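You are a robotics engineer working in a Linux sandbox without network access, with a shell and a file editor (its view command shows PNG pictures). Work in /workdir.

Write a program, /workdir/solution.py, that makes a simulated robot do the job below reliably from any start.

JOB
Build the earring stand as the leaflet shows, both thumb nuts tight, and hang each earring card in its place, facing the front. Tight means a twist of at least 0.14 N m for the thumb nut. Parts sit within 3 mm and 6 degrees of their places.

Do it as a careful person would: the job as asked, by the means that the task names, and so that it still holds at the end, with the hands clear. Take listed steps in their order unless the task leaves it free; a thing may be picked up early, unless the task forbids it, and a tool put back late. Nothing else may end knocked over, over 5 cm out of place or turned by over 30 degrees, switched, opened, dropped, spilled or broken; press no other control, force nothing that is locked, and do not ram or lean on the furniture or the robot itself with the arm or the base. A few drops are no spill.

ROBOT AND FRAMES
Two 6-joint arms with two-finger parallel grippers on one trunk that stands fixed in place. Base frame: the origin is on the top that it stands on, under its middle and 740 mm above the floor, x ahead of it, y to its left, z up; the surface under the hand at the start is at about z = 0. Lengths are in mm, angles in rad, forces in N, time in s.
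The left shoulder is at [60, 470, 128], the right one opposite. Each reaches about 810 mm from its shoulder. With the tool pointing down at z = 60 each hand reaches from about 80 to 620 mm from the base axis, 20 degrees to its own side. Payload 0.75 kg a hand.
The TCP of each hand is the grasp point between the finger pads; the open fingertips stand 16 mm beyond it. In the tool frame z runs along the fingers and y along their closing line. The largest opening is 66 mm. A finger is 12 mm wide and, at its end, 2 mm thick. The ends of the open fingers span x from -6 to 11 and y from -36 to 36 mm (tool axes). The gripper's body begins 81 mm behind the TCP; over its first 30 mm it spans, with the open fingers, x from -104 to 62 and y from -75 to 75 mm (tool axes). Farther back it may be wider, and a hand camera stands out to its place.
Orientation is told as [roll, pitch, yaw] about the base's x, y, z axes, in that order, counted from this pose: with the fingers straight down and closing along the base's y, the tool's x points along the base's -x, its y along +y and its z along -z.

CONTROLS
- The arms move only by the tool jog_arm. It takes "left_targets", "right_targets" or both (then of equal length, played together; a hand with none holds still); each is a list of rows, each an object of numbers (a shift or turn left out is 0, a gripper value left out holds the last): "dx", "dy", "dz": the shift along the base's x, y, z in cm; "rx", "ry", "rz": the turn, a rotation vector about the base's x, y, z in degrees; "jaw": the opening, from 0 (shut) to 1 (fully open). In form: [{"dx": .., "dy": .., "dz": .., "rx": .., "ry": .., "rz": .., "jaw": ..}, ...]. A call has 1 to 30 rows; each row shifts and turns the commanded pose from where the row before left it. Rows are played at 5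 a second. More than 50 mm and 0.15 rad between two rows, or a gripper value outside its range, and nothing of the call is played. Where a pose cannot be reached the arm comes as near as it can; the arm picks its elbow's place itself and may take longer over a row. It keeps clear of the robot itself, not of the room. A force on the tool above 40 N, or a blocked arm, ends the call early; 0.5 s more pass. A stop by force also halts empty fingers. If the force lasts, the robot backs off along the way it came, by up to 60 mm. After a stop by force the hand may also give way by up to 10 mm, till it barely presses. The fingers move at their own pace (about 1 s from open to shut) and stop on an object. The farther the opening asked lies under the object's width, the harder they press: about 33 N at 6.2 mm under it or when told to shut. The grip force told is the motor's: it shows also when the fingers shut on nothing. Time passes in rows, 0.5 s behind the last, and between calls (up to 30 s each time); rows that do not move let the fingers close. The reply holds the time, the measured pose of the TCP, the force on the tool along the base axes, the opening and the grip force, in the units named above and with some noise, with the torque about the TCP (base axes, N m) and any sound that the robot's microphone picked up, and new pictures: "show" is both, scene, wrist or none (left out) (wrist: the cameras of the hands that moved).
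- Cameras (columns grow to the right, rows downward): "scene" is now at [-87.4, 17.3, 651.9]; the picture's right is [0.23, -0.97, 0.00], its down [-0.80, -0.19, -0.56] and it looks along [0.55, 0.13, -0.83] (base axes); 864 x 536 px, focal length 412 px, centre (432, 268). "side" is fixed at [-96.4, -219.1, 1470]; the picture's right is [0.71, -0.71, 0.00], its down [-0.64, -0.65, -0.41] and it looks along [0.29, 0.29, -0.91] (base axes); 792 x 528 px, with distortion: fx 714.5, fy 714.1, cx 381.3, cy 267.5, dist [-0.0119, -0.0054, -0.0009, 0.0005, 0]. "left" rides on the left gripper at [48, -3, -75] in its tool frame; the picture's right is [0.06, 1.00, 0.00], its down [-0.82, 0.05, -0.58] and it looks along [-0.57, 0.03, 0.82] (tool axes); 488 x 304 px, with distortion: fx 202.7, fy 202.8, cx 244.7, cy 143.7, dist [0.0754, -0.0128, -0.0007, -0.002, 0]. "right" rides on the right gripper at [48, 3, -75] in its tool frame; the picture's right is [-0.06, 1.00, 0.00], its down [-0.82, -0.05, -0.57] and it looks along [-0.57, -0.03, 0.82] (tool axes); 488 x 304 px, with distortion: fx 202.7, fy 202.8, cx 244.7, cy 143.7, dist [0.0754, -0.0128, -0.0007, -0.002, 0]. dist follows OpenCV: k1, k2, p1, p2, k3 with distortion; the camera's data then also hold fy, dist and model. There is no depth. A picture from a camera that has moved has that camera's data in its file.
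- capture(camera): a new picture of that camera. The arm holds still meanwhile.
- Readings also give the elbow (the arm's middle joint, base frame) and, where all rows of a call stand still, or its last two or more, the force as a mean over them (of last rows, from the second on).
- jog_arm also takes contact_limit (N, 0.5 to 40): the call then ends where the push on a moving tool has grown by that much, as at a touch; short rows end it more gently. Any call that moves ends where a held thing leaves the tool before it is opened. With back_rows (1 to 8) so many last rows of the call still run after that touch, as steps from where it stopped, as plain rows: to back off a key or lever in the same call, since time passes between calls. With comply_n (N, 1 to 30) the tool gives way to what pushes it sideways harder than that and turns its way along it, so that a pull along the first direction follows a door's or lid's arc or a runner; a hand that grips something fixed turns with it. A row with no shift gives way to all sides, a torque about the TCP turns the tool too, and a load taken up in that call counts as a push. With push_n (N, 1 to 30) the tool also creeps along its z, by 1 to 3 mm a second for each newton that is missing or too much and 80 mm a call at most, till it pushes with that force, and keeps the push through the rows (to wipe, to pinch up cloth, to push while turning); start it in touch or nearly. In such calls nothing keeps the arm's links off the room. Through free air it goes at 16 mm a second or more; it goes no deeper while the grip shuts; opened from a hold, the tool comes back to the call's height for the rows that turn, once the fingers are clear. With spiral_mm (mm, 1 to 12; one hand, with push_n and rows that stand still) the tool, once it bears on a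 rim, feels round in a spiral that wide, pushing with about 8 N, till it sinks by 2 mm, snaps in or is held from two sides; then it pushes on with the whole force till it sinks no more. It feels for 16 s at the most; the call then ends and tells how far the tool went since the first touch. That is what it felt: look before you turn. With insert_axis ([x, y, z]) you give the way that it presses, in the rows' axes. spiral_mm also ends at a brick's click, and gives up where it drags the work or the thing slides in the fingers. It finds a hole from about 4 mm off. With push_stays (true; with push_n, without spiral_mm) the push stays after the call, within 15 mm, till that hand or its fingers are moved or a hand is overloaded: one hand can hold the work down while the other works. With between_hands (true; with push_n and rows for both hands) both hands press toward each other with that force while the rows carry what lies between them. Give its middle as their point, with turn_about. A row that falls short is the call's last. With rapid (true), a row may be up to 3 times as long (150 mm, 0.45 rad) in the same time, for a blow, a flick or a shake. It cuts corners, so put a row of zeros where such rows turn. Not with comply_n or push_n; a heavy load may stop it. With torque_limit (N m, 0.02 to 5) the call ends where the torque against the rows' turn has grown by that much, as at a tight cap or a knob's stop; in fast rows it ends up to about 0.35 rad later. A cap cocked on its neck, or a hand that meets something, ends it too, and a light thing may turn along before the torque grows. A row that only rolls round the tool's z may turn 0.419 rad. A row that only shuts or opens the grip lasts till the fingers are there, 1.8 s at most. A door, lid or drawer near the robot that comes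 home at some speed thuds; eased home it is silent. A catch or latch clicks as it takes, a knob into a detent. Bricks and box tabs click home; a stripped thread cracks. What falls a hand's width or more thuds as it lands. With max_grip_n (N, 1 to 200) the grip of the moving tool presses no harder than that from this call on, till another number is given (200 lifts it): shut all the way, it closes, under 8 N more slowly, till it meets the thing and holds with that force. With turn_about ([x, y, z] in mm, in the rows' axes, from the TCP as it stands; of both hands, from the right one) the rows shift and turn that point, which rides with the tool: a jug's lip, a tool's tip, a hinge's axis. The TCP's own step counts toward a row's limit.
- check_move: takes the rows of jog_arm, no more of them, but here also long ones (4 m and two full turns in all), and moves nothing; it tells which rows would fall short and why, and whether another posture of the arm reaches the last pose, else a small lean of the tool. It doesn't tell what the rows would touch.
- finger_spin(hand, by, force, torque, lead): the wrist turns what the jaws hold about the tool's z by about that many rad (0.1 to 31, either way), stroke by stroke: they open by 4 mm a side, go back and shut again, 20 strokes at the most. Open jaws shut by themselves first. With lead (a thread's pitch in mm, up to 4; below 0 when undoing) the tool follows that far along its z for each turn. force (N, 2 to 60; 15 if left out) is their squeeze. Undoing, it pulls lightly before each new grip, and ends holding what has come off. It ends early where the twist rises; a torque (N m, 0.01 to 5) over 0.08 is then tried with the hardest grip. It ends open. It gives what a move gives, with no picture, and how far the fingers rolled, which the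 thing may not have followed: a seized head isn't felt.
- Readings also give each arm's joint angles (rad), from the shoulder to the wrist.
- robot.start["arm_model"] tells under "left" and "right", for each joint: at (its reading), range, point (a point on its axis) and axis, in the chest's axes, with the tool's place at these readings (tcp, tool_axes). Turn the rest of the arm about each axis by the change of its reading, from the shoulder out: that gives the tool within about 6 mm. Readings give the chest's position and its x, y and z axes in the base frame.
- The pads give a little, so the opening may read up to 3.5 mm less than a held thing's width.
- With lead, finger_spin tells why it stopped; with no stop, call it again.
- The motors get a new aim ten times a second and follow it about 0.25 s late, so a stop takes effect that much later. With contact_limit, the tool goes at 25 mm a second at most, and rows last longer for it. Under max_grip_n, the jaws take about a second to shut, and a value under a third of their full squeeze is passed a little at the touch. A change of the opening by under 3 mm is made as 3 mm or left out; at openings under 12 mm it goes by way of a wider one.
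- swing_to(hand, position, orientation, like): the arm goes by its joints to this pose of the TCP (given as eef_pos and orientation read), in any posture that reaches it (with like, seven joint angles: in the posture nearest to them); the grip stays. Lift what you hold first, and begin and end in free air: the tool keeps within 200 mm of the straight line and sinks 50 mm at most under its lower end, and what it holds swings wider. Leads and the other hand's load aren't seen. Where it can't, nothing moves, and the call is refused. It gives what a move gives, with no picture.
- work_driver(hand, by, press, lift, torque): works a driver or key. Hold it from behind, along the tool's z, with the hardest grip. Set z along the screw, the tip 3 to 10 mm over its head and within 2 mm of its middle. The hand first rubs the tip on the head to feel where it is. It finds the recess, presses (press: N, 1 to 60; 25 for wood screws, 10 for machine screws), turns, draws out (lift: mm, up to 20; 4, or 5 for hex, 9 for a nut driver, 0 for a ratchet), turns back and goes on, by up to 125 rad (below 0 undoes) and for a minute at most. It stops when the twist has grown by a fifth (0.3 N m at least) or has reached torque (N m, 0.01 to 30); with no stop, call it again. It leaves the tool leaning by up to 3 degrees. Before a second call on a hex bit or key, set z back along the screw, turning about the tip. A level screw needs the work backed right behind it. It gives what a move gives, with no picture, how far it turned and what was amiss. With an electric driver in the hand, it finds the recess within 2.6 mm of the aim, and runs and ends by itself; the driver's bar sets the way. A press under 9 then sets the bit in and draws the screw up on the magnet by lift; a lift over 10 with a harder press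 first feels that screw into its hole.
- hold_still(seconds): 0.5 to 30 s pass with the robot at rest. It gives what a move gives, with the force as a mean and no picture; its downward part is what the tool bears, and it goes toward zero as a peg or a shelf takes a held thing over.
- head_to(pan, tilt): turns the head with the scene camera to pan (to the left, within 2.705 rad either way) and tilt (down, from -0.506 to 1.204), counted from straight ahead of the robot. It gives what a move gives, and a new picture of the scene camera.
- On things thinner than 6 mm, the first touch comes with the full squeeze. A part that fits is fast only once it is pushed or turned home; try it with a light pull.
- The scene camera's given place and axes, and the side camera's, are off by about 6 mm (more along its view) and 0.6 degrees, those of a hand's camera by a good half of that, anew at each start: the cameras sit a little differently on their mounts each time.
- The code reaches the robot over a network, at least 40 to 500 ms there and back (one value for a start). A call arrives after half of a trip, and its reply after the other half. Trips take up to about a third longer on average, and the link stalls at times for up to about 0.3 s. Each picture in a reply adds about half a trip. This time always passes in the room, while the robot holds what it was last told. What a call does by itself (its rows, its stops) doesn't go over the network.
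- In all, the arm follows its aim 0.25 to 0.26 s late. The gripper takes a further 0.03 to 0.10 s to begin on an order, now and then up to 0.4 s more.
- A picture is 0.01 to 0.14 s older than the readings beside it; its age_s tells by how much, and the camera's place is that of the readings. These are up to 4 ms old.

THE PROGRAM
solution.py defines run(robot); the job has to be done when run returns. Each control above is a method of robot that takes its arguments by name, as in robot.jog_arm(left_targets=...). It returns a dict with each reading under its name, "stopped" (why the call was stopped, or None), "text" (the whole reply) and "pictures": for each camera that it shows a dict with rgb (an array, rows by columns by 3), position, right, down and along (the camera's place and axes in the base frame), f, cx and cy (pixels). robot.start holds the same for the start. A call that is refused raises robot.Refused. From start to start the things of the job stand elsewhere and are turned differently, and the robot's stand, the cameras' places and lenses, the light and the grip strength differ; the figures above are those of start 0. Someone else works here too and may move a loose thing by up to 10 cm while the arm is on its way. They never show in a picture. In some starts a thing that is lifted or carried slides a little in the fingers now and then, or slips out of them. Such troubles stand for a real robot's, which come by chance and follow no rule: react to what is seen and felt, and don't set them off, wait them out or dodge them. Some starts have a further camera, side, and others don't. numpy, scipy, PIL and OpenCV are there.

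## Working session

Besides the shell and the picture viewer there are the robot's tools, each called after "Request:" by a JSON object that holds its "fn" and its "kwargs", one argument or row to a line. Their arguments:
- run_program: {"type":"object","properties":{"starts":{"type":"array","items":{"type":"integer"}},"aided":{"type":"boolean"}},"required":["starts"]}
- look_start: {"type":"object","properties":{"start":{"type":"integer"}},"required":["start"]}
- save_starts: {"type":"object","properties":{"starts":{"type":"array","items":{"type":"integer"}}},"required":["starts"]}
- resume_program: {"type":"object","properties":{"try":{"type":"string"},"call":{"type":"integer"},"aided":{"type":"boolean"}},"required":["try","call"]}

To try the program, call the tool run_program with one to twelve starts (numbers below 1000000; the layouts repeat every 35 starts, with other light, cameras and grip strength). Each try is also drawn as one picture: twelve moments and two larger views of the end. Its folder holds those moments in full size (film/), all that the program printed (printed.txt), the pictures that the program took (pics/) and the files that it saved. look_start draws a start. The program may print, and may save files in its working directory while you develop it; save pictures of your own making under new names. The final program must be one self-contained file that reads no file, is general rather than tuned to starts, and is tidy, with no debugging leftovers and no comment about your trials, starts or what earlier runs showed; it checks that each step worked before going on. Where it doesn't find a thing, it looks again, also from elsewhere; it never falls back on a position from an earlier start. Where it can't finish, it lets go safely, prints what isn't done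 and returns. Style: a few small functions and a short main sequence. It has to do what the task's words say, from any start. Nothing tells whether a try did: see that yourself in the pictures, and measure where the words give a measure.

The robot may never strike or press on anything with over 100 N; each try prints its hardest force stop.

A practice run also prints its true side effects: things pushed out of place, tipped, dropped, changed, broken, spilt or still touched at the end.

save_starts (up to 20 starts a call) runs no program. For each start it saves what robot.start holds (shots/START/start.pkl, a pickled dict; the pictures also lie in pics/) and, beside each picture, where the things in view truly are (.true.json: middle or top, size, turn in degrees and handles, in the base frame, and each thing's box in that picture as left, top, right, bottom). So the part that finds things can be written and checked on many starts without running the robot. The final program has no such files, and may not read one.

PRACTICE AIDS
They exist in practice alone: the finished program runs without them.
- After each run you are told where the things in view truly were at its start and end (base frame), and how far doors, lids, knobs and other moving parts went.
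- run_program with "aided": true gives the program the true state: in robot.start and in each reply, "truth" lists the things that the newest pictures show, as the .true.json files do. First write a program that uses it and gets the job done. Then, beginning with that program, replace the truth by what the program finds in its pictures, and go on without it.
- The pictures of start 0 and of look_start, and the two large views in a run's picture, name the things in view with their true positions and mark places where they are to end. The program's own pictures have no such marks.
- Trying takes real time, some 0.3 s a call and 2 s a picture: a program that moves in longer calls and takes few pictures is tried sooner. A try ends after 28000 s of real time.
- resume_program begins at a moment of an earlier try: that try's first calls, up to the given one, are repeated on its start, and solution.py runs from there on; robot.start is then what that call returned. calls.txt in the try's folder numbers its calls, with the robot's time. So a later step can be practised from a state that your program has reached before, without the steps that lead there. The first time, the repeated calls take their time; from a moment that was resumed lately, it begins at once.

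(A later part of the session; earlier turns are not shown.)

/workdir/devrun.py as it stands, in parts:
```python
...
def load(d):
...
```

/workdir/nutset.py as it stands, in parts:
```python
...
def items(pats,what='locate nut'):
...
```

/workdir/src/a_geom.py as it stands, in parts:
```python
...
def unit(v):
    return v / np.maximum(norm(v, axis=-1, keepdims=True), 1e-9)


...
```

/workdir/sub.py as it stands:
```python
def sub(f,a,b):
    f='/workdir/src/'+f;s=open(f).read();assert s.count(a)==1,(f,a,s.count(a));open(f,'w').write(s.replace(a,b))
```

```bash
cd /workdir; cat src/i_nuts.py src/j_bars.py src/k_tray.py src/l_cards.py src/m_main.py
```

```text
TIGHT = 0.14  # N m


def spot_nut(cell, nut, reach):
    """Finds a loose nut in the last picture, within reach of where it should lie."""
    expected = nut.at
    maps = edge_maps(cell.view, cell.bodies([part for part in cell.parts if part is not nut]))
    for nut.at in candidates(cell.view, maps, NUT, pose(expected[:3, 3] * (1, 1, 0)), reach, [0])[:2]:
        if cell.locate(nut, spread((1.5, 1.5, 0.5), 0.1), 0.4):
            return
    nut.at = expected
    raise Trouble("a nut is not where it was")


def take_nut(cell, nut):
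    def grip():
        grips = [(pose(nut.at[:3, 3], (0, 0, yaw)) @ hand_at((-2.5, 0, 5), 0, pitch), pitch)
                 for yaw in range(0, 360, 20) for pitch in (0, 8)]
        return min(grips, key=lambda g: cell.awkwardness(g[0], 40, [nut]) + g[1] / 2)[0]

    cell.travel(raised(grip(), 40), jaw=40)
    cell.look("tool", "stand", "tray")
    spot_nut(cell, nut, 30)
    target = inv(nut.at) @ grip()
    cell.travel(raised(nut.at @ target, 15))
    cell.look("tool")
    spot_nut(cell, nut, 8)
    cell.settle(nut.at @ target, 1.2)
    nut.at[:3, :3] = pose(rpy=(0, 0, np.degrees(turn_about_z(cell.world.where() @ DOWN))))[:3, :3]
    cell.seize(nut, 20.5)
    cell.go(raised(cell.world.where(), 25))


def stroke_ends(cell, x):
    """The hand's turns, in the stand's frame, between which it can turn a nut without touching the side."""
    middle = cell.leaning(cell.world.where("stand") @ hand_at((x, STUD_Y, 29), -90))[1][5]
    return np.degrees(np.clip(middle + np.radians([40, -40]), -3, 3) - middle) - 90


def start_nut(cell, nut, x):
    """Sets the held nut on its stud, pecking round where it stays on top, and gives it a first turn."""
    (first, last), held = stroke_ends(cell, x), nut.at

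    def at(height, dx=0, dy=0, turn=first):
        return cell.carrying(nut, cell.world.where("stand") @ pose((x, STUD_Y, height), (0, 0, turn)) @ pose((dx, dy, 0)))

    for ring in (1.3, 1.8, 1.3):
        cell.travel(at(46, 12))
        cell.track("stand")
        nut.at = held
        cell.locate(nut, spread((1.5, 0.5, 1), 1))
        for aside in [(0, 0), *circle(0, 0, ring, 5)]:
            cell.settle(at(38, *aside), 1.2)
            cell.go(at(27, *aside), speed=4, pressing=True)
            if cell.within(nut, "stand")[2, 3] < 31.3:
                cell.go(at(27, *aside, last), pressing=True)
                cell.release(nut, 32, "stand", pose((x, STUD_Y, 28)))
                return
            cell.go(at(38, *aside))
    raise Trouble("a nut does not go onto its stud")


def centre_on_nut(cell, nut, x, turn, offset):
    """Brings the open fingers round a nut on its stud, the middle of the pads by offset beside its axis."""
    def at():
        return cell.world.where("stand") @ pose((x, STUD_Y, TOP + FOOT), (0, 0, turn)) @ hand_at((-offset, 0, 4))

    cell.arm.grip(32)
    cell.go(at())
    cell.track("stand")
    cell.locate(nut, spread((0.3, 0.3, 2), 0.1))
    cell.settle(at(), 1.3)
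    cell.arm.send(cell.arm.relax())
    return cell.arm.goal[5]


def run_nut_down(cell, nut, x):
    """Turns a nut stroke by stroke until it resists; tells the twist that the wrist reads without a load."""
    arm, (first, last), free = cell.arm, stroke_ends(cell, x), []
    while len(free) * (first - last) < 11 * 360:
        start = centre_on_nut(cell, nut, x, first, 2.5)
        for _ in range(8):
            arm.send([opening(32), *arm.roll(start, 22), {}, opening(0)])
            if not arm.send(arm.roll(start + np.radians(last - first), 12), torque_limit=0.12):
                return np.median(free)
            free.append(arm.twist())
            if arm.width < 19.7:
                break
    raise Trouble("a nut does not take to its thread")


def wrench_nut(cell, nut, x):
    """Turns a seated nut on by small steps, until the pads slip over its facets; tells the highest twist read."""
    arm, start, twists = cell.arm, centre_on_nut(cell, nut, x, np.mean(stroke_ends(cell, x)) + 20, 0), [0, 0]
    arm.grip(0)
    for angle in start - np.radians(np.arange(4, 41, 3)):
        arm.send(arm.roll(angle, 2))
        twists.append(arm.twist() * (arm.width > 19.7))
        if np.mean(twists[-2:]) > 0.32:
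            break
    arm.grip(32)
    print(cell.robot.n, "FINAL", arm.reply["left_finger_force"], np.round(twists, 2))
    return np.convolve(twists, (0.5, 0.5)).max()


def tighten_nut(cell, nut, x):
    tight_strokes = 0
    for _ in range(4):
        free = run_nut_down(cell, nut, x)
        tight_strokes += sum(wrench_nut(cell, nut, x) - free >= TIGHT for _ in range(2))
        if tight_strokes >= 2:
            break
    else:
        raise Trouble("a nut does not get tight")
    nut.at = pose((x, STUD_Y, TOP + FOOT))
    cell.go(raised(cell.world.where(), 20))
HALF_TURN = pose(rpy=(0, 0, 180))


def inspect(cell, point, distance=170):
    """Looks at a point of the stand from the front or from the back, whichever is easier."""
    views = [cell.world.where("stand") @ looking_at(np.array(point), distance, azimuth + aside, elevation)
             for azimuth in (90, -90) for aside, elevation in ((0, 45), (20, 45), (-20, 45), (0, 55), (0, 65))]
    cell.travel(min(zip(views, [0, 1, 1, 2, 4] * 2), key=lambda view: cell.awkwardness(view[0], 66) + view[1])[0], jaw=66)
    cell.track("stand")


def bar_grip(cell, bar, seat):
    """The easiest way to take a bar by its middle and to seat it: its pose, the grip and its place, either way round."""
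    work, ways = [part for part in cell.parts if part.name in ("rack", "rail", "sign")], []
    for pitch in (0, -6, 6, -12, 12, -18, 18, -24, 24):
        grip = hand_at((0, 0, 8 if bar.name == "rail" else 23), 180, pitch)
        taking = [(cell.awkwardness(cell.where(bar) @ m @ grip, 0, work), m) for m in (np.eye(4), HALF_TURN)]
        seating = [(cell.awkwardness(cell.world.where("stand") @ raised(seat @ m @ grip, 20), 0, work), m)
                   for m in (np.eye(4), HALF_TURN)]
        (a, turn), (b, way) = (min(marks, key=lambda mark: mark[0]) for marks in (taking, seating))
        ways.append((a + b + abs(pitch) / 4, bar.at @ turn, grip, seat @ way))
    return min(ways, key=lambda way: way[0])[1:]


def take_bar(cell, bar, grip):
    """Looks at one end of an upright bar, then takes it by the middle, keeping a little off the sign in the rack."""
    def at(x, height):
        return cell.world.where(bar.frame) @ pose((1, 0, height)) @ bar.at @ pose((x, 0, 0)) @ grip

    cell.travel(at(55, 30), jaw=11)
    cell.track(bar.frame)
    cell.locate(bar, spread((1.5, 0.4, 0.3), (2, 0.1, 0.2)))
    cell.go(at(0, 30))
    cell.track(bar.frame)
    cell.settle(at(0, bar.outline[:, 2].max() / 2 + 7), 1.3)
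    cell.settle(at(0, 0), 2)
    cell.seize(bar, 2.3)
    cell.go(raised(cell.world.where(), 22))


def seat_bar(cell, bar, seat):
    """Sets the bar down beside its notches and draws it across them until it has dropped in."""
    def at(*offset):
        return cell.carrying(bar, cell.world.where("stand") @ seat @ pose(offset))

    def height():
        return (inv(seat) @ cell.within(bar, "stand"))[2, 3]

    cell.travel(at(40, -4, 32))
    cell.track("stand")
    for _ in range(4):
        cell.go(at(0, -4, 26))
        cell.track("stand")
        cell.settle(at(0, -4, 20), 1.2)
        cell.go(at(0, -4, 13), at(3, -4, 11), at(-3, -4, 9), at(0, -4, 6), speed=2, pressing=True)
        beside = height()
        cell.go(*[at(0, y, beside - down) for y, down in ((-4, 0.5), (5, 1), (-5, 2), (5, 3), (-4, 4.5), (2, 6))],
                at(0, 0, beside - 10), speed=2, pressing=True)
        print(cell.robot.n, "SEAT", round(beside, 1), round(height(), 1))
        if height() < max(beside - 5.5, 1.5):
            break
    else:
        raise Trouble(f"the {bar.name} does not go into its notches")
    cell.go(at(0, 0, height()), pressing=True)
    cell.release(bar, 14, "stand", seat)
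    cell.go(raised(cell.world.where(), 35))


def bar_is_seated(cell, bar, seat):
    inspect(cell, place(seat, (0, 0, 10)))
    if not cell.locate(bar, spread((1.5, 1, 4), (2, 2, 0.5))):
        raise Trouble(f"the {bar.name} is not on the stand")
    return place(inv(seat) @ bar.at, [(SIDE_X, 0, 0), (-SIDE_X, 0, 0)])[:, 2].max() < 2.5
MAST = np.r_[np.insert(circle(0, 0, 60), 2, 20, 1), np.insert(circle(0, 0, 30), 2, 300, 1)]
CARD_REACH = 570


def tray_room(cell, places, hand):
    """For each place: the free room round the tray, and round a square of half-width hand above it."""
    points = np.r_[cell.obstacles([part for part in cell.parts if part.frame == "tray"])[0], MAST]
    gaps = abs((points[:, :2] - places[:, None]) @ cell.world.where("tray")[:2, :2]).max(-1)
    return (gaps - np.interp(points[:, 2], (60, 115), (80, hand))).min(-1)


def tray_shift(cell):
    """The straight pull, about along the tray, after which the cards are best in reach with room for the hand."""
    tray, pulls = cell.world.where("tray"), []
    corners = np.array(rectangle(-56, 56, -56, 56)) @ tray[:2, :2].T - cell.arm.shoulder[:2]
    for angle in range(-21, 22, 3):
        places = place(tray @ pose(rpy=(0, 0, angle)), [(0, -k, 0) for k in range(0, 330, 10)])[:, :2]
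        room = np.minimum(tray_room(cell, places, 95), places[:, 1] + 70)
        tolls = np.cumsum(1 + 10 * (np.maximum(25 - room, 0) / 19) ** 3)
        beyond = np.maximum(norm(places[:, None] + corners, axis=-1).max(-1) - CARD_REACH, 0)
        marks = tolls + beyond + 1.5 * np.maximum(15 - tray_room(cell, places, 130), 0) + abs(angle) / 3
        pulls.append((marks.min(), places[marks.argmin()]))
    return place(inv(tray), (*min(pulls, key=lambda pull: pull[0])[1], 0))


def slide_tray(cell, start, end, jaw, shift, turn=0):
    """Lowers the fingers to the start and takes the tray along to the end, both in the tray's frame."""
    cell.travel(raised(cell.world.where("tray") @ start, 50), jaw=jaw)
    cell.track("tray")
    tray = cell.world.where("tray")
    cell.settle(raised(tray @ start, 42), 2)
    cell.go(tray @ start)
    cell.go(tray @ end, speed=12, pressing=True)
    cell.world.put("tray", tray @ pose(shift, (0, 0, turn)), 6, 5)
    backed = pose(-13 * tray[:3, :3] @ unit(shift)) @ cell.world.where()
    cell.go(backed, raised(backed, 45))
    middle = cell.world.where("tray")[:3, 3]
    azimuth = np.degrees(np.arctan2(*(middle - cell.arm.shoulder)[1::-1]))
    views = [looking_at(middle, 230, azimuth + aside, 65) for aside in (0, 30, -30)]
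    cell.travel(min(views, key=lambda view: cell.awkwardness(view, 66)), jaw=66)
    cell.track("tray")


def fetch_tray(cell):
    """Draws the tray into reach, with a fingertip behind the foot of a card in its near row; notes where it has stood."""
    on_tray = [part for part in cell.parts if part.frame == "tray"]
    for _ in range(4):
        tray, shift = cell.world.where("tray"), tray_shift(cell)
        if norm(shift) < 25:
            return
        places = [tray @ pose(share * shift) for share in np.linspace(0, 1, 6)]
        grips = [(hand_at((0, -54, 23), yaw, pitch), abs(pitch) / 4) for yaw in (0, 180) for pitch in (0, -8, 8, -16, 16)]
        grip = min(grips, key=lambda g: g[1] + max(cell.awkwardness(m @ g[0], 28, on_tray) for m in places))[0]
        cell.tray_trail.append(tray)
        turn = np.degrees(np.arctan2(shift[0], -shift[1])) * (1 - np.exp(-norm(shift) / 120))
        slide_tray(cell, grip, pose(shift, (0, 0, turn)) @ pose((0, -19, 0)) @ grip, 28, shift, turn)
    raise Trouble("the tray does not come nearer")


def return_tray(cell):
    """Pushes the tray back by its near edge the way it came; the hand leans away from the mast at first."""
    for _ in range(12):
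        if not cell.tray_trail:
            return
        shift = (inv(cell.world.where("tray")) @ cell.tray_trail[-1])[:3, 3]
        if shift[1] < 25:
            cell.tray_trail.pop()
            continue
        slant = np.clip(shift[0] / shift[1], -0.45, 0.45)
        shift[0] = slant * shift[1]
        slide_tray(cell, hand_at((-80 * slant, -100, 10), 90, 12), hand_at(shift + (-80 * slant, -86, 10), 90, -8),
                   66, shift)
    raise Trouble("the tray does not go back")


CARD_ROWS = [("pink", "black", "pink"), ("teal", "cream", "teal"), ("black", "cream", "black")]  # from the lowest rail up


def card_seat(column, row):
    y, z = NOTCHES[row]
    return pose((52 * (column - 1), y, TOP + z + 6))


def card_grip(cell, card, seat):
    """The easiest way to hold a card by its hook, both in the tray and at its place."""
    cards, stand = [part for part in cell.parts if part.name in CARDS], cell.world.where("stand")
    work = cards + [part for part in cell.parts if part.frame == "stand"]
    ways = []
    for yaw in (0, 180):
        for pitch in (0, -5, 5, -10, 10, -15, 15):
            grip = hand_at((0, 0, -4), yaw, pitch)
            mark = (cell.awkwardness(raised(cell.where(card) @ grip, 10), 26, cards)
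                    + cell.awkwardness(raised(stand @ seat @ grip, 15), 14, work))
            ways.append((mark + abs(pitch) / 4, grip))
    return min(ways, key=lambda way: way[0])[1]


def take_card(cell, card, grip):
    cell.travel(raised(cell.where(card) @ grip, 22), jaw=26 if card.frame == "tray" else 15)
    cell.track(card.frame)
    cell.locate(card, moved(spread((3, 0.3, 0.4), (4, 0.3, 0.3)), pose((0, -3, -44 if card.frame == "tray" else 0))))
    target = pose(cell.where(card)[:3, 3], (0, 0, np.degrees(turn_about_z(cell.where(card))))) @ grip
    cell.settle(raised(target, 10), 1.5)
    cell.settle(target, 1.2)
    cell.seize(card, 7.3)
    card.at = inv(grip)
    cell.go(raised(cell.world.where(), 18), speed=6)


def hang_card(cell, card, seat):
    """Brings the card's back up to the rail, then lowers its hook over it; under the sign, the hand leans forward."""
    lean = 6 if seat[1, 3] > 40 else 0

    def at(height, back):
        return cell.carrying(card, cell.world.where("stand") @ seat @ pose((0, back - lean / 5, height), (lean, 0, 0)))

    cell.travel(at(22, -8))
    for _ in range(4):
        cell.track("stand")
        cell.locate_held(card, 0.3)
        cell.settle(at(15, -3), 1.2)
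        cell.go(at(13, 0.5), at(1, 0.3), speed=4, pressing=True)
        if cell.within(card, "stand")[2, 3] < seat[2, 3] + 4:
            break
        cell.go(at(15, 0), at(22, -8))
    else:
        raise Trouble(f"the {card.name} card does not go onto its rail")
    cell.release(card, 13, "stand", seat)
    cell.go(cell.world.where() @ pose((0, 0, -22)))


def card_is_hung(cell, card, seat):
    cell.track("stand")
    if not cell.locate(card, spread((2.5, 0.7, 1), (2, 0.5, 0.5)), 0.35):
        raise Trouble(f"the {card.name} card is not on its rail")
    return (abs((inv(seat) @ card.at)[:3, 3]) < 2.2).all()


# ---------------------------------------------------------------- the job

def named(cell, name):
    return [part for part in cell.parts if part.name == name]


def fit_side(cell, side, x):
    if side.frame == "rack":
        take_side(cell, side)
    seat_side(cell, side, x)


def fit_nut(cell, nut, x):
    if nut.frame == "table":
        take_nut(cell, nut)
    if nut.frame == "tool":
        start_nut(cell, nut, x)
    tighten_nut(cell, nut, x)


def fit_bar(cell, bar, y, z):
    for _ in range(4):
        if bar.frame != "tool":
            bar.at, grip, bar.seat = bar_grip(cell, bar, pose((0, y, TOP + z - 14)))
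            take_bar(cell, bar, grip)
        seat_bar(cell, bar, bar.seat)
        if bar_is_seated(cell, bar, bar.seat):
            bar.at = bar.seat
            return
    raise Trouble(f"the {bar.name} does not sit in both notches")


def fit_card(cell, card, seat):
    for _ in range(4):
        if card.frame != "tool":
            take_card(cell, card, card_grip(cell, card, seat))
        hang_card(cell, card, seat)
        if card_is_hung(cell, card, seat):
            return
    raise Trouble(f"the {card.name} card does not hang in its place")


def look_round(cell):
    """Takes the hand out of the way and finds everything anew."""
    cell.go(raised(cell.world.where(), 30))
    cell.travel(pose((200, 640, 270)) @ DOWN)
    view = head_view(cell)
    for frame in World.FLAT:
        m = find(view, shape_of(cell, frame), cell.world.where(frame)[:2, 3], 130, seen_from(cell, view, frame), 1.0)
        print(frame, m is not None and d6(inv(cell.world.where(frame)) @ m).round())
        if m is not None:
            cell.world.put(frame, m, 8, 1.5)
    loose = [nut for nut in named(cell, "nut") if nut.frame == "table"]
    for nut in loose:
        nut.at = pose((0, 0, -100))
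    for nut, m in zip(loose, find_nuts(cell, view, (300, 150), 300)):
        nut.at = m
        print("nut", m[:3, 3].round())


def attempt(cell, step, *arguments):
    for _ in range(TRIES):
        try:
            return step(cell, *arguments)
        except Trouble as trouble:
            print(cell.robot.n, "TROUBLE", step.__name__, trouble)
            if cell.arm.width < 1 and any(part.frame == "tool" for part in cell.parts):
                head_view(cell)
                cell.look()
                raise
            look_round(cell)
    raise Trouble("gave up")


def steps(cell):
    sides, cards = (SIDE_X, -SIDE_X), {colour: named(cell, colour) for colour in CARDS}
    return [*[(fit_side, side, x) for side, x in zip(named(cell, "side"), sides)],
            *[(fit_nut, nut, x) for nut, x in zip(named(cell, "nut"), sides)],
            *[(fit_bar, bar, y, z) for bar, (y, z) in zip(named(cell, "rail") + named(cell, "sign"), NOTCHES)],
            (fetch_tray,),
            *[(fit_card, cards[colour].pop(0), card_seat(column, row))
              for row in (2, 1, 0) for column, colour in enumerate(CARD_ROWS[row])],
            (return_tray,),
            (inspect, (0, 14, 100), 200)]
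```

```bash
cd /workdir; cat devcell.py dev.py sol.sh ov.py lg.py devrun.py nutset.py
```

```text
"development harness: logging, overlays, checkpoints"
import sys; sys.path.insert(0,'/workdir')
import dev,copy
from dev import *
from devrun import Rec
from exlib import aim
P=lambda t:pose(t['centre'][:2]+[0],(0,0,t['yaw']))
def log(*a):
    with open('log.txt','a') as f: print(*a,file=f)
def d6(m): v=to_vec(m);return np.r_[v[:3],np.degrees(v[3:])]
_look,_observe,_locate,_follow,_grip=Cell.look,Cell.observe,Cell.locate,Arm.follow,Arm.grip
def snap(c):
    W=c.world
    pickle.dump((c.robot.n,W.where('camera'),W.where(),c.arm.width,[(p.name,p.frame,c.where(p)) for p in c.parts]),open('states.pkl','ab'))
def look(c,*frames):
    out=_look(c,*frames);snap(c);return out
def observe(c,frame,*a,**k):
    W=c.world;g=inv(W.where())@W.where(frame);r=_observe(c,frame,*a,**k);e=difference(inv(g),inv(W.where(frame))@W.where())
    log(c.robot.n,'  observe',frame,'%.2f'%r,-e[:3].round(1),-np.degrees(e[3:]).round(1));return r
def locate(c,part,*a,**k):
    g=part.at;r=_locate(c,part,*a,**k);log(c.robot.n,'  locate',part.name,part.frame,r,'%.2f/%d'%(dev.LAST.share,dev.LAST.count),d6(inv(g)@part.at).round(1));snap(c);return r
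def follow(a,path,*b,**k):
    _follow(a,path,*b,**k)
    if len(path):
        e=difference(a.chain(a.q)[0],a.chain(path[-1])[0])
        log(a.robot.n,a.hand[0],'t%.0f'%a.reply['time'],'rows',len(path),a.chain(a.q)[0][:3,3].round(),'err',e[:3].round(1),np.degrees(e[3:]).round(1),'F',a.reply[a.hand+'_force'],'w',a.width,a.reply['stopped'] or '')
_send=Arm.send
def send(a,rows,**k):
    r=_send(a,rows,**k);t=[l for l in a.reply['text'].split('\n') if 'heard' in l]
    if t or not r or (rows and all(x.get('dx',0)==0 for x in rows) and sum(x.get('rz',0) for x in rows)<-1): log(a.robot.n,'send t%.0f'%a.reply['time'],'j6 %.0f twist %.2f'%(np.degrees(a.q[5]),a.twist()),a.width,(a.reply['stopped'] or '')[:75],*t)
    return r
Arm.send=send
def grip(a,*b,**k):
    _grip(a,*b,**k);log(a.robot.n,'grip',b,a.width,a.reply[a.hand+'_finger_force'])
_fit=Fit.__init__
def fit(f,*a,**k): _fit(f,*a,**k);dev.LAST=f
Fit.__init__=fit
Cell.look,Cell.observe,Cell.locate,Arm.follow,Arm.grip=look,observe,locate,follow,grip
def checkpoint(c,tag,quiet=False):
    rb=c.robot;n=rb.n;c.robot=c.arm.robot=None;v,c.view=c.view,None
    if hasattr(c,'right'): c.right.robot=None
    pickle.dump((n,c),open('cp_%s.pkl'%tag,'wb'));c.robot=c.arm.robot=rb;c.view=v
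    if hasattr(c,'right'): c.right.robot=rb
    if not quiet: print('checkpoint',tag,n)
def restore(robot,d,tag):
    n,c=pickle.load(open('/workdir/runs/%s/cp_%s.pkl'%(d,tag),'rb'));rb=Rec(robot,n);c.robot=c.arm.robot=rb
    if hasattr(c,'right'): c.right.robot=rb
    return c
TRAY_ORDER=(('black','cream','teal'),('cream','pink','black'),('black','teal','pink'))
slot=lambda i,j:pose((56*i,56*j,6),(-1.3,0,0))@pose((0,3.15,48.4))
def aided_cell(robot):
    rb=Rec(robot);c=Cell(rb);c.right=Arm(rb,'right');T=rb.start['truth']
    by=lambda n:[t for t in T if t['name']==n]
    c.world.put('stand',P(by('earring stand base')[0]),3,1)
    c.world.put('rack',P(min(by('stepped side'),key=lambda t:t['centre'][1])),3,1)
    cards=by('earring card');c.world.put('tray',pose([*np.mean([t['centre'][:2] for t in cards],0),0],(0,0,cards[0]['yaw']))@pose((0,-3,0)),3,1)
    c.add('base',BASE,'stand');c.add('rack',RACK,'rack');c.add('tray',TRAY,'tray')
    for x in (0,-40): c.add('side',SIDE,'rack',pose((x,-2,16)))
    for x in (114,88,62): c.add('rail',RAIL,'rack',pose((x,-8,22),(0,0,90)))
    c.add('sign',SIGN,'rack',pose((36,-8,22),(0,0,90)))
    for j,r in enumerate(TRAY_ORDER):
        for i,k in enumerate(r): c.add(k,CARDS[k],'tray',slot(i-1,j-1))
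    return c
def right_to(c,m,**k):
    a=c.right;a.follow(a.paced([a.posture(m)],35),**k)
def show(c,t,d,az,el):
    try: right_to(c,aim(t,d,az,el,18),show='wrist')
    except Trouble: log('unreachable show')
def calib(c):
    S=c.world.where('stand')
    c.travel(aim(S[:3,3],260,0,75,15));c.look('tool','stand','rack','tray')
    c.travel(aim(S[:3,3],230,60,70,15),jaw=35);c.look('tool','stand','rack')
    c.travel(aim(S[:3,3],240,-80,70,15),jaw=66);c.look('stand','tray')
def watch(rb):
    "logs true jumps of things between pictures (aided runs)"
    put=rb.put;last={}
    def put2(name,kw,r):
        put(name,kw,r)
        for t in r.get('truth') or []:
            if t['name']=='earring stand base':
                p=np.r_[t['centre'][:2],t['yaw']]
                if 'p' in last and norm(p-last['p'])>3: log(rb.n,'TRUE base moved',(p-last['p']).round())
                last['p']=p
    rb.put=put2;return rb
def main(robot,start=None,until=99,TRIES=3):
    import traceback
    dev.print=lambda *a:log(*a);dev.d6=d6;dev.TRIES=TRIES
    k=0;out=[]
    try:
        if start:
            c=restore(robot,*start);watch(c.robot);k=start[1]
            if not hasattr(c,'tray_trail'): c.tray_trail=[]
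        else: c=Cell(watch(Rec(robot)));survey(c)
        for step in steps(c)[k:until]:
            log(c.robot.n,'STEP',k,step[0].__name__);checkpoint(c,k,quiet=True)
            try:
                if step[0]==fit_card and not any(p.name=='rail' and p.frame=='stand' and abs(p.at[1,3]-step[2][1,3])<5 for p in c.parts): raise Trouble('no rail')
                attempt(c,*step)
            except Trouble as e:
                out.append('%d@%d %s'%(k,c.robot.n,str(e)[:40]));log(c.robot.n,'FAILED',k,e)
                held=[p for p in c.parts if p.frame=='tool']
                if k<2 or (held and c.arm.width>1): break
                for p in held: p.frame,p.at='table',pose((0,0,-200))
                c.go(raised(c.world.where(),30))
            k+=1
    except Exception as e: log(traceback.format_exc());out.append('CRASH %d %r'%(k,e))
    print(out)
import glob,pickle,sys,os,time
for _f in sorted(glob.glob('/workdir/src/[a-z]_*.py')): exec(compile(open(_f).read(),_f,'exec'))
from geo import save,tile,grid,lgd,tool,Cam,rectify
def overlay(v,bodies,s=2,crop=None,fits=(),rot=True,gain=1.3):
    im=cv2.resize(np.clip(v.rgb*gain,0,255).astype(np.uint8),None,fx=s,fy=s,interpolation=cv2.INTER_CUBIC)
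    d=v.draw(bodies)
    cols=[(0,255,255),(255,0,255),(255,255,255),(255,255,0)]
    for k,(sh,m) in enumerate(bodies):
        if not sh.edges: continue
        if sh.faces and tuple(sh.faces[0][2])==MASK:
            mk=cv2.resize((d[1][d[0]]==k).astype(np.uint8),None,fx=s,fy=s,interpolation=0); im[(mk>0)&(cv2.erode(mk,np.ones((3,3)))==0)]=(255,128,0); continue
        p,n,c=v.edge_points(sh,m,d,step=2.5 if s<4 else 1.5)
        for u in v.pixels(place(m,p)):
            x,y=np.rint((u+.5)*s-.5).astype(int)
            if 0<=x<im.shape[1] and 0<=y<im.shape[0]: im[y,x]=cols[k%4]
    for f in fits:
        if f.share>0:
            for u,q in zip(v.pixels(place(f.pose,f.points)),f.match):
                if q<.25: cv2.circle(im,tuple(np.rint((u+.5)*s-.5).astype(int).tolist()),1,(255,0,0),-1)
    if rot and v.size[0]==488: im=im[::-1,::-1]
    if crop: im=im[crop[1]*s:crop[3]*s,crop[0]*s:crop[2]*s]
    return im
def locate(shape,points):
    e=np.array(shape.edges);a=e[:,0];d=e[:,1]-a
    t=np.clip(((points[:,None]-a)*d).sum(2)/np.maximum((d*d).sum(1),1e-9),0,1)
    k=norm(points[:,None]-a-t[...,None]*d,axis=2).argmin(1)
    return k,t[np.arange(len(k)),k][:,None]
def bundle(build,par,sig,items,iters=(3,2,2,1.5,1,1,.8,.8),psig=(5,2)):
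    """items: list of [view,pose,others]; par dict; sig dict of free params"""
    par=dict(par);p0=dict(par);names=list(sig);n=len(names);g0=[it[1].copy() for it in items]
    for width in iters:
        sh=build(**par);E=np.array(sh.edges)
        dE=[(np.array(build(**{**par,k:par[k]+.01}).edges)-E)/.01 for k in names]
        H=np.zeros((n+6*len(items),)*2);b=np.zeros(len(H));info=[]
        for j,(v,m,oth) in enumerate(items):
            P,N,C=v.edge_points(sh,m,v.draw([(sh,m),*oth]),step=3)
            k,t=locate(sh,P);S=v.slopes(m,P,N)
            J=np.c_[np.array([((d[k,0]*(1-t)+d[k,1]*t)*S[:,:3]).sum(1) for d in dE]).T.reshape(len(P),n),S]
            st,wh=v.edge_strength(v.pixels(place(m,P)),N,C,8)
            fit=st*np.exp(-.5*(wh/width)**2);kk=fit.argmax(1);rr=np.arange(len(P));w=fit[rr,kk]/(fit[rr,kk]+.2)*4
            idx=np.r_[:n,n+6*j:n+6*j+6];H[np.ix_(idx,idx)]+=J.T@(J*w[:,None]);b[idx]+=J.T@(w*wh[rr,kk])
            W=inv(spread(*psig));H[n+6*j:n+6*j+6,n+6*j:n+6*j+6]+=W;b[n+6*j:n+6*j+6]-=W@to_vec(inv(g0[j])@m)
            info.append((round(float(fit[rr,kk].mean()),2),round(float(np.sqrt((w*wh[rr,kk]**2).sum()/w.sum())),2)))
        for i,k in enumerate(names): H[i,i]+=1/sig[k]**2;b[i]-=(par[k]-p0[k])/sig[k]**2
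        x=np.linalg.solve(H,b)
        for i,k in enumerate(names): par[k]+=x[i]
        for j,it in enumerate(items): it[1]=it[1]@from_vec(x[n+6*j:n+6*j+6])
    sd=np.sqrt(np.diag(inv(H)))
    print(' '.join('%s=%.2f(%.2f)'%(k,par[k],sd[i]) for i,k in enumerate(names)));print(info)
    return par
#!/bin/bash
# sol.sh "args of main" [module]
cat > /workdir/solution.py <<X
import sys; sys.path.insert(0,'/workdir')
from ${2:-devcell} import main
def run(robot): main(robot$1)
X
"ov.py RUN [calls...] : hand pictures with the program's belief drawn over them"
from dev import *
from devrun import load
d=glob.glob('runs/%s_start%s'%tuple((sys.argv[1]+':*').split(':')[:2]))[0];args=[a for a in sys.argv[2:] if '=' not in a];opt=dict(a.split('=') for a in sys.argv[2:] if '=' in a)
S={};f=open(d+'/states.pkl','rb')
while True:
    try: s=pickle.load(f);S[s[0]]=s
    except EOFError: break
L=load(d);n0=L[0].get('n0',0)
SH={'base':BASE,'rack':RACK,'tray':TRAY,'side':SIDE,'rail':RAIL,'sign':SIGN,'nut':NUT,**CARDS}
ims=[];s=int(opt.get('s',2));crop=eval(opt.get('crop','None'))
for n in ([int(a) for a in args] or sorted(S)):
    r=L[n-n0]
    if n in S and 'left' in r['pictures']:
        _,cam,tool_,w,parts=S[n];v=View(r['pictures']['left']);v.pose=cam;B=[(SH[k],inv(cam)@m) for k,fr,m in parts if k in SH]
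        d_=v.draw(B+[(fingers(w),inv(cam)@tool_)])
        im=cv2.resize(np.clip(v.rgb*float(opt.get('g',1.2)),0,255).astype(np.uint8),None,fx=s,fy=s,interpolation=cv2.INTER_CUBIC)
        for (sh,m),(k,fr,_) in zip(B,[p for p in parts if p[0] in SH]):
            if opt.get('raw'): break
            for u in v.pixels(place(m,v.edge_points(sh,m,d_,step=3 if s<4 else 1.5)[0])):
                x,y=np.rint((u+.5)*s-.5).astype(int)
                if 0<=x<im.shape[1]-1 and 0<=y<im.shape[0]-1: im[y:y+1+(s>2),x:x+1+(s>2)]=(255,0,255) if fr=='tool' else (0,255,255)
        im=im[::-1,::-1]
    elif not r['pictures']: continue
    else:
        k=list(r['pictures'])[0];im=r['pictures'][k]['rgb'];im=cv2.resize(im if k=='scene' else im[::-1,::-1],None,fx=s,fy=s,interpolation=cv2.INTER_CUBIC)
    if crop: im=im[crop[1]*s:crop[3]*s,crop[0]*s:crop[2]*s]
    im=im.copy();cv2.putText(im,str(n),(3,20),0,.7,(255,0,0),2);ims.append(im)
save(tile(ims,int(opt.get('c',2))))
"lg.py RUN from to [filter-out regex]: compact log"
import sys,glob,re
d=glob.glob('/workdir/runs/%s_start%s'%tuple((sys.argv[1]+':*').split(':')[:2]))[0];a,b=int(sys.argv[2]),int(sys.argv[3]);skip=sys.argv[4] if len(sys.argv)>4 else 'observe tool|grip'
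n=0;tw=[]
for l in open(d+'/log.txt'):
    m=re.match(r'(\d+) ',l)
    if m: n=int(m[1])
    if not a<=n<=b or re.search(skip,l): continue
    m=re.match(r'\d+ send t\d+ j6 \S+ twist (\S+) (\S+) $',l)
    if m: tw.append(m[1][-3:]+('' if float(m[2])>20 else '/'+m[2]));continue
    if tw: print('   tw',*tw);tw=[]
    l=re.sub(r'(?<=[\[ ])-?0\.(?=[ \]])','0',l);l=re.sub(r'\. ',' ',l);l=re.sub(r'\s+',' ',l).replace('[ ','[').replace(' ]',']').replace('.]',']').replace(', ',' ').replace('observe','ob').replace('locate','lo').replace('rows ','r').replace(' l t',' t')
    print(l[:170])
import pickle,sys,os,traceback
class Rec:
    "records every reply (without pixels) for offline replay"
    def __init__(s,rb,n=0):
        s.rb=rb;s.Refused=rb.Refused;s.start=rb.start;s.f=open('rec.pkl','wb');s.n=n;s.put('start',{},{**rb.start,'n0':n})
    def put(s,name,kw,r):
        import cv2
        r=dict(r);r['pictures']={c:{**p,'rgb':cv2.imencode('.png',p['rgb'])[1]} for c,p in r.get('pictures',{}).items()}
        pickle.dump((name,kw,r),s.f);s.f.flush()
    def __getattr__(s,name):
        def call(**kw):
            r=getattr(s.rb,name)(**kw);s.n+=1;s.put(name,kw,r);return r
        return call
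def load(d):
    import cv2
    out=[];f=open(d+'/rec.pkl','rb')
    while True:
        try: n,kw,r=pickle.load(f)
        except EOFError: return out
        for p in r['pictures'].values(): p['rgb']=cv2.imdecode(p['rgb'],1)
        r['call']=n;r['kw']=kw;out.append(r)
from dev import *
from devrun import load
import re
SH={'base':BASE,'rack':RACK,'tray':TRAY,'side':SIDE,'rail':RAIL,'sign':SIGN,'nut':NUT,'leaflet':LEAFLET,**CARDS}
def states(d):
    S={};f=open(d+'/states.pkl','rb')
    while True:
        try: s=pickle.load(f);S[s[0]]=s
        except EOFError: return S
def items(pats,what='locate nut'):
    for pat in pats:
      for d in sorted(glob.glob('/workdir/runs/'+pat)):
        if not os.path.exists(d+'/states.pkl'): continue
        S=states(d);L=load(d);n0=L[0].get('n0',0)
        for l in open(d+'/log.txt'):
            if re.search(what,l):
                n=int(l.split()[0])
                if n in S and 'left' in L[n-n0]['pictures']:
                    _,cam,tool_,w,parts=S[n];v=View(L[n-n0]['pictures']['left']);v.pose=cam
                    yield d.split('/')[-1],n,l,v,tool_,w,parts
if __name__=='__main__':
    ims=[]
    for d,n,l,v,t,w,parts in items(sys.argv[1:]):
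        fr=l.split()[3]
        m=min([m for k,f,m in parts if k=='nut' and f==fr],key=lambda m:norm(m[:3,3]-t[:3,3]))
        u=v.pixels(place(inv(v.pose)@m,(0,0,12))).astype(int)
        im=cv2.getRectSubPix(v.rgb,(90,90),tuple(u.astype(float).tolist()));im=cv2.resize(im[::-1,::-1],None,fx=2,fy=2,interpolation=cv2.INTER_CUBIC)
        cv2.putText(im,'%s %d %s'%(d[1:3]+d[9:],n,l.split()[5][:4]),(2,12),0,.45,(255,0,0),1);ims.append(im)
    save(tile(ims,8));print(len(ims))
```

```bash
cd /workdir; cat drops.py; python3 - <<'E'
from devrun import load
L=load('runs/031_start4')
for t in L[-2].get('truth') or L[-1]['truth']: print(t)
L=load('runs/031_start1')
for r in L[::-1]:
    if r['call']=='head_to':
        for t in r['truth']:
            if 'card' in t['name']: print({k:v for k,v in t.items() if k!='box'})
        break
E
```

```text
from dev import *
from devrun import load
for d in sorted(sum([glob.glob('runs/%s_*'%a) for a in sys.argv[1:]],[])):
    if not os.path.exists(d+'/rec.pkl'): continue
    L=load(d);g=None;k=0
    for n,r in enumerate(L):
        if 'left_eef_pos' not in r: continue
        rows=r['kw'].get('left_targets') or []
        if any(x.get('jaw')==0 for x in rows) and not any('rz' in x for x in rows): g=r;gn=n
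        if r.get('stopped') and 'left the tool' in r['stopped']:
            p=[q for q in L[:n] if 'left_eef_pos' in q][-1];row=int(r['stopped'].split()[3])
            c=np.cumsum([[x.get(a,0)*10 for a in ('dx','dy','dz')] for x in rows],0)
            print(d[5:],n,'w',g['left_grip_width'],'gripped',gn,g['left_eef_pos'],'t',g['time'],'| call from',p['left_eef_pos'],p['time'],'row',row,'/',len(rows),'to',r['left_eef_pos'],r['time'],'dist',np.round(np.array(r['left_eef_pos'])-g['left_eef_pos']))
{'name': 'earring stand base', 'centre': [404.0, 213.0, 18.0], 'size': [208.0, 180.0, 35.0], 'yaw': -92.0, 'tilt': 0, 'foot_top_z': [0.0, 35.0]}
{'name': 'stepped side', 'centre': [344.0, 497.0, 92.0], 'size': [22.0, 170.0, 156.0], 'yaw': -90.0, 'tilt': 5, 'foot_top_z': [6.0, 177.0]}
{'name': 'stepped side', 'centre': [402.0, 127.0, 84.0], 'size': [22.0, 170.0, 156.0], 'yaw': -92.0, 'tilt': 0, 'foot_top_z': [6.0, 162.0]}
{'name': 'card rail', 'centre': [355.0, 361.0, 32.0], 'size': [196.0, 3.0, 20.0], 'yaw': 1.0, 'tilt': 0, 'foot_top_z': [22.0, 42.0]}
{'name': 'card rail', 'centre': [355.0, 387.0, 32.0], 'size': [196.0, 3.0, 20.0], 'yaw': 1.0, 'tilt': 0, 'foot_top_z': [22.0, 42.0]}
{'name': 'card rail', 'centre': [354.0, 412.0, 32.0], 'size': [196.0, 3.0, 20.0], 'yaw': 1.0, 'tilt': 0, 'foot_top_z': [22.0, 42.0]}
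{'name': 'stall sign', 'centre': [354.0, 438.0, 45.0], 'size': [196.0, 3.0, 46.0], 'yaw': 1.0, 'tilt': 0, 'foot_top_z': [22.0, 68.0]}
{'name': 'earring card', 'centre': [435.0, -19.0, 31.0], 'size': [36.0, 12.0, 50.0], 'yaw': -93.0, 'tilt': 2, 'foot_top_z': [6.0, 56.0]}
{'name': 'earring card', 'centre': [382.0, 39.0, 31.0], 'size': [36.0, 12.0, 50.0], 'yaw': -93.0, 'tilt': 2, 'foot_top_z': [6.0, 56.0]}
{'name': 'earring card', 'centre': [489.0, -78.0, 31.0], 'size': [36.0, 12.0, 50.0], 'yaw': -93.0, 'tilt': 2, 'foot_top_z': [6.0, 56.0]}
{'name': 'earring card', 'centre': [377.0, -73.0, 31.0], 'size': [36.0, 12.0, 50.0], 'yaw': -93.0, 'tilt': 2, 'foot_top_z': [6.0, 56.0]}
{'name': 'earring card', 'centre': [438.0, 36.0, 31.0], 'size': [36.0, 12.0, 50.0], 'yaw': -93.0, 'tilt': 2, 'foot_top_z': [6.0, 56.0]}
{'name': 'earring card', 'centre': [491.0, -22.0, 31.0], 'size': [36.0, 12.0, 50.0], 'yaw': -93.0, 'tilt': 2, 'foot_top_z': [6.0, 56.0]}
{'name': 'earring card', 'centre': [433.0, -75.0, 31.0], 'size': [36.0, 12.0, 50.0], 'yaw': -93.0, 'tilt': 2, 'foot_top_z': [6.0, 56.0]}
{'name': 'earring card', 'centre': [379.0, -17.0, 31.0], 'size': [36.0, 12.0, 50.0], 'yaw': -93.0, 'tilt': 2, 'foot_top_z': [6.0, 56.0]}
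{'name': 'earring card', 'centre': [494.0, 34.0, 31.0], 'size': [36.0, 12.0, 50.0], 'yaw': -93.0, 'tilt': 2, 'foot_top_z': [6.0, 56.0]}
{'name': 'card rail', 'centre': [387.0, 185.0, 74.0], 'size': [196.0, 3.0, 20.0], 'yaw': -85.0, 'tilt': 0, 'foot_top_z': [64.0, 84.0]}
{'name': 'card rail', 'centre': [425.0, 188.0, 102.0], 'size': [196.0, 3.0, 20.0], 'yaw': -85.0, 'tilt': 7, 'foot_top_z': [92.0, 112.0]}
{'name': 'card rail', 'centre': [463.0, 192.0, 130.0], 'size': [196.0, 3.0, 20.0], 'yaw': -85.0, 'tilt': 7, 'foot_top_z': [120.0, 140.0]}
{'name': 'earring card', 'centre': [383.0, 236.0, 61.0], 'size': [36.0, 12.0, 50.0], 'yaw': -85.0, 'tilt': 4, 'foot_top_z': [36.0, 86.0]}
{'name': 'earring card', 'centre': [458.0, 243.0, 117.0], 'size': [36.0, 12.0, 50.0], 'yaw': -85.0, 'tilt': 7, 'foot_top_z': [91.0, 143.0]}
{'name': 'earring card', 'centre': [242.0, -103.0, 31.0], 'size': [36.0, 12.0, 50.0], 'yaw': -81.0, 'tilt': 2, 'foot_top_z': [6.0, 56.0]}
{'name': 'earring card', 'centre': [421.0, 241.0, 89.0], 'size': [36.0, 12.0, 50.0], 'yaw': -85.0, 'tilt': 7, 'foot_top_z': [64.0, 115.0]}
{'name': 'earring card', 'centre': [425.0, 189.0, 89.0], 'size': [36.0, 12.0, 50.0], 'yaw': -85.0, 'tilt': 7, 'foot_top_z': [64.0, 115.0]}
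{'name': 'earring card', 'centre': [430.0, 137.0, 89.0], 'size': [36.0, 12.0, 50.0], 'yaw': -85.0, 'tilt': 7, 'foot_top_z': [64.0, 115.0]}
{'name': 'earring card', 'centre': [468.0, 138.0, 117.0], 'size': [36.0, 12.0, 50.0], 'yaw': -84.0, 'tilt': 7, 'foot_top_z': [91.0, 143.0]}
{'name': 'earring card', 'centre': [463.0, 191.0, 117.0], 'size': [36.0, 12.0, 50.0], 'yaw': -85.0, 'tilt': 7, 'foot_top_z': [91.0, 143.0]}
{'name': 'earring card', 'centre': [352.0, 175.0, 21.0], 'size': [36.0, 12.0, 50.0], 'yaw': -83.0, 'tilt': 85, 'foot_top_z': [13.0, 29.0]}
```

```bash
cd /workdir; python3 - <<'E'
from dev import *
from devrun import load
for s in (3,5,8,10,11,14,15):
    L=load('runs/031_start%d'%s)
    hist=[]
    for n,r in enumerate(L):
        T=r.get('truth') or []
        rails=sorted([(t['centre'][2],t['tilt']) for t in T if t['name'] in('card rail','stall sign') and t['centre'][2]>60])
        x=tuple(b for a,b in rails)
        if len(x)==4 and (not hist or hist[-1][1]!=x): hist.append((n,x))
        if T: last=T
    print(s,hist[:14])
    print('   cards',sorted([(t['centre'][2],t['tilt']) for t in last if t['name']=='earring card']))
E
```

```text
3 [(416, (2, 0, 0, 0)), (417, (0, 0, 0, 0)), (424, (0, 0, 0, 1)), (427, (0, 0, 0, 0)), (448, (0, 0, 2, 0)), (449, (0, 0, 0, 0)), (462, (0, 0, 2, 0)), (463, (0, 0, 4, 7)), (478, (0, 0, 5, 7)), (479, (0, 0, 7, 7)), (523, (0, 6, 7, 7)), (524, (0, 7, 7, 7)), (564, (7, 7, 7, 7))]
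   cards [(61.0, 7), (61.0, 7), (61.0, 7), (89.0, 7), (89.0, 7), (89.0, 7), (117.0, 7), (117.0, 7), (117.0, 7)]
5 [(366, (0, 0, 0, 0)), (401, (0, 0, 2, 0)), (402, (0, 0, 9, 0)), (403, (0, 0, 0, 0)), (416, (0, 0, 6, 0)), (417, (0, 0, 1, 0)), (418, (0, 0, 0, 0)), (433, (0, 0, 5, 0)), (434, (0, 0, 1, 0)), (449, (0, 1, 0, 0)), (450, (0, 0, 0, 0)), (476, (0, 1, 0, 0)), (504, (1, 1, 0, 0)), (517, (0, 1, 0, 0))]
   cards [(61.0, 1), (61.0, 1), (61.0, 2), (89.0, 4), (89.0, 4), (89.0, 6), (117.0, 3), (117.0, 3), (117.0, 3)]
8 [(389, (2, 0, 0, 0)), (390, (0, 0, 0, 0)), (427, (0, 0, 9, 0)), (428, (0, 0, 7, 0)), (442, (0, 0, 9, 0)), (443, (0, 0, 7, 0)), (458, (0, 0, 7, 7)), (487, (0, 1, 7, 7)), (488, (0, 2, 7, 7)), (503, (0, 3, 7, 7)), (549, (5, 3, 7, 7))]
   cards [(61.0, 5), (61.0, 5), (61.0, 6), (89.0, 3), (89.0, 4), (89.0, 6), (117.0, 7), (117.0, 8), (117.0, 8)]
10 [(392, (1, 0, 0, 0)), (393, (0, 0, 0, 0)), (395, (0, 0, 0, 1)), (401, (0, 0, 0, 0)), (424, (0, 0, 6, 0)), (425, (0, 0, 0, 0)), (437, (0, 0, 6, 0)), (438, (0, 0, 0, 0)), (454, (0, 0, 6, 0)), (455, (0, 0, 7, 0)), (543, (1, 0, 7, 0))]
   cards [(61.0, 1), (61.0, 3), (61.0, 3), (89.0, 1), (89.0, 1), (89.0, 2), (117.0, 7), (117.0, 7), (117.0, 7)]
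11 [(374, (0, 0, 0, 0)), (408, (0, 0, 4, 0)), (409, (0, 0, 0, 0)), (422, (0, 0, 7, 0)), (423, (0, 0, 0, 0)), (437, (0, 0, 7, 0)), (480, (0, 6, 7, 0)), (481, (0, 7, 7, 0)), (494, (0, 6, 7, 0)), (495, (0, 7, 7, 0))]
   cards [(61.0, 0), (61.0, 1), (61.0, 3), (89.0, 7), (89.0, 7), (89.0, 7), (117.0, 7), (117.0, 7), (117.0, 7)]
14 [(392, (0, 0, 0, 0)), (438, (0, 0, 6, 0)), (439, (0, 0, 7, 1)), (440, (0, 0, 7, 0)), (468, (0, 0, 5, 2)), (469, (0, 0, 7, 7)), (481, (0, 1, 7, 7)), (482, (0, 0, 7, 7)), (494, (0, 2, 7, 7)), (495, (0, 0, 7, 7)), (524, (1, 0, 7, 7)), (525, (0, 0, 7, 7)), (540, (1, 0, 7, 7)), (541, (0, 0, 7, 7))]
   cards [(61.0, 1), (61.0, 1), (61.0, 2), (89.0, 1), (89.0, 1), (89.0, 1), (117.0, 7), (117.0, 7), (117.0, 7)]
15 [(367, (1, 0, 0, 0)), (368, (0, 0, 0, 0)), (400, (0, 0, 2, 0)), (401, (0, 0, 0, 0)), (412, (0, 0, 4, 0)), (413, (0, 0, 7, 0)), (447, (0, 1, 7, 0)), (448, (0, 0, 7, 0)), (477, (0, 4, 7, 0)), (492, (1, 4, 7, 0)), (493, (0, 4, 7, 0))]
   cards [(61.0, 0), (61.0, 0), (61.0, 2), (89.0, 4), (89.0, 4), (89.0, 4), (117.0, 7), (117.0, 7), (117.0, 7)]
```

```bash
cd /workdir; ls runs/031_start3 runs/031_start3/film | head -60; tail -40 runs/031_start3/printed.txt | cut -c1-220
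```

```text
runs/031_start3:
calls.txt
cp_0.pkl
cp_1.pkl
cp_10.pkl
cp_11.pkl
cp_12.pkl
cp_13.pkl
cp_14.pkl
cp_15.pkl
cp_16.pkl
cp_17.pkl
cp_18.pkl
cp_19.pkl
cp_2.pkl
cp_3.pkl
cp_4.pkl
cp_5.pkl
cp_6.pkl
cp_7.pkl
cp_8.pkl
cp_9.pkl
film
film.png
log.txt
pics
printed.txt
rec.pkl
solution.py
states.pkl

runs/031_start3/film:
00_0s.png
01_45s.png
02_79s.png
03_129s.png
04_185s.png
05_259s.png
06_359s.png
07_497s.png
08_649s.png
09_798s.png
10_937s.png
11_1062s.png
[]
```

```bash
cd /workdir; python3 - <<'E'
from dev import *
from devrun import load
for s in (3,5,8,10,11,14,15):
    L=load('runs/031_start%d'%s)
    last=[r['truth'] for r in L if r.get('truth')][-1]
    b=[t for t in last if t['name']=='earring stand base'][0]
    sides=[t for t in last if t['name']=='stepped side']
    rails=sorted([t for t in last if t['name'] in('card rail','stall sign')],key=lambda t:t['centre'][2])
    d=np.array(rails[-1]['centre'][:2])-rails[0]['centre'][:2];d=unit(d)
    y=lambda t:(np.array(t['centre'][:2])-b['centre'][:2])@d
    print(s,'rails',[(round(y(t)-n[0],1),t['tilt']) for t,n in zip(rails,NOTCHES)])
    for row in range(3):
        print('     ',[(round(y(t)-NOTCHES[row][0],1),t['tilt']) for t in last if t['name']=='earring card' and abs(t['centre'][2]-61-28*row)<5])
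E
```

```text
3 rails [(np.float64(-1.0), 7), (np.float64(-1.0), 7), (np.float64(-1.0), 7), (np.float64(1.0), 7)]
      [(np.float64(0.5), 7), (np.float64(-1.5), 7), (np.float64(-0.0), 7)]
      [(np.float64(0.5), 7), (np.float64(-0.0), 7), (np.float64(-0.5), 7)]
      [(np.float64(-0.5), 7), (np.float64(-0.5), 7), (np.float64(-1.0), 7)]
5 rails [(np.float64(0.0), 0), (np.float64(0.0), 4), (np.float64(0.0), 3), (np.float64(0.0), 0)]
      [(np.float64(0.0), 2), (np.float64(-1.0), 1), (np.float64(0.0), 1)]
      [(np.float64(0.0), 6), (np.float64(-1.0), 4), (np.float64(0.0), 4)]
      [(np.float64(-0.1), 3), (np.float64(-0.9), 3), (np.float64(0.1), 3)]
8 rails [(np.float64(-0.3), 5), (np.float64(-0.8), 3), (np.float64(-0.4), 7), (np.float64(0.9), 7)]
      [(np.float64(-0.3), 6), (np.float64(-0.2), 5), (np.float64(-0.2), 5)]
      [(np.float64(-1.2), 4), (np.float64(-1.0), 6), (np.float64(-0.8), 3)]
      [(np.float64(-0.8), 8), (np.float64(-0.2), 7), (np.float64(-0.2), 8)]
10 rails [(np.float64(-0.2), 1), (np.float64(-0.7), 0), (np.float64(-1.4), 7), (np.float64(-1.2), 0)]
      [(np.float64(-0.9), 3), (np.float64(-0.3), 1), (np.float64(-1.2), 3)]
      [(np.float64(-1.6), 1), (np.float64(-0.7), 2), (np.float64(-0.8), 1)]
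      [(np.float64(-1.2), 7), (np.float64(-0.7), 7), (np.float64(-0.4), 7)]
11 rails [(np.float64(-0.5), 0), (np.float64(-0.9), 7), (np.float64(-0.0), 7), (np.float64(0.3), 0)]
      [(np.float64(-0.1), 3), (np.float64(-0.7), 1), (np.float64(-0.5), 0)]
      [(np.float64(-0.3), 7), (np.float64(0.3), 7), (np.float64(-0.5), 7)]
      [(np.float64(-1.0), 7), (np.float64(0.4), 7), (np.float64(-0.4), 7)]
14 rails [(np.float64(1.0), 0), (np.float64(1.1), 0), (np.float64(0.2), 7), (np.float64(2.2), 7)]
      [(np.float64(0.5), 1), (np.float64(0.5), 2), (np.float64(0.1), 1)]
      [(np.float64(0.6), 1), (np.float64(0.1), 1), (np.float64(0.4), 1)]
      [(np.float64(-0.3), 7), (np.float64(1.7), 7), (np.float64(1.2), 7)]
15 rails [(np.float64(-0.0), 0), (np.float64(-1.0), 4), (np.float64(-0.9), 7), (np.float64(-0.8), 0)]
      [(np.float64(-0.1), 2), (np.float64(-0.9), 0), (np.float64(-1.1), 0)]
      [(np.float64(0.0), 4), (np.float64(-1.0), 4), (np.float64(-0.9), 4)]
      [(np.float64(-0.9), 7), (np.float64(-0.8), 7), (np.float64(0.1), 7)]
```

```bash
cd /workdir; python3 - <<'E'
from sub import sub
sub('l_cards',"lean = 6 if seat[1, 3] > 40 else 0","lean = 8 if seat[1, 3] > 40 else 0") if False else None
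E
cat sub.py
```

```text
def sub(f,a,b):
    f='/workdir/src/'+f;s=open(f).read();assert s.count(a)==1,(f,a,s.count(a));open(f,'w').write(s.replace(a,b))
```

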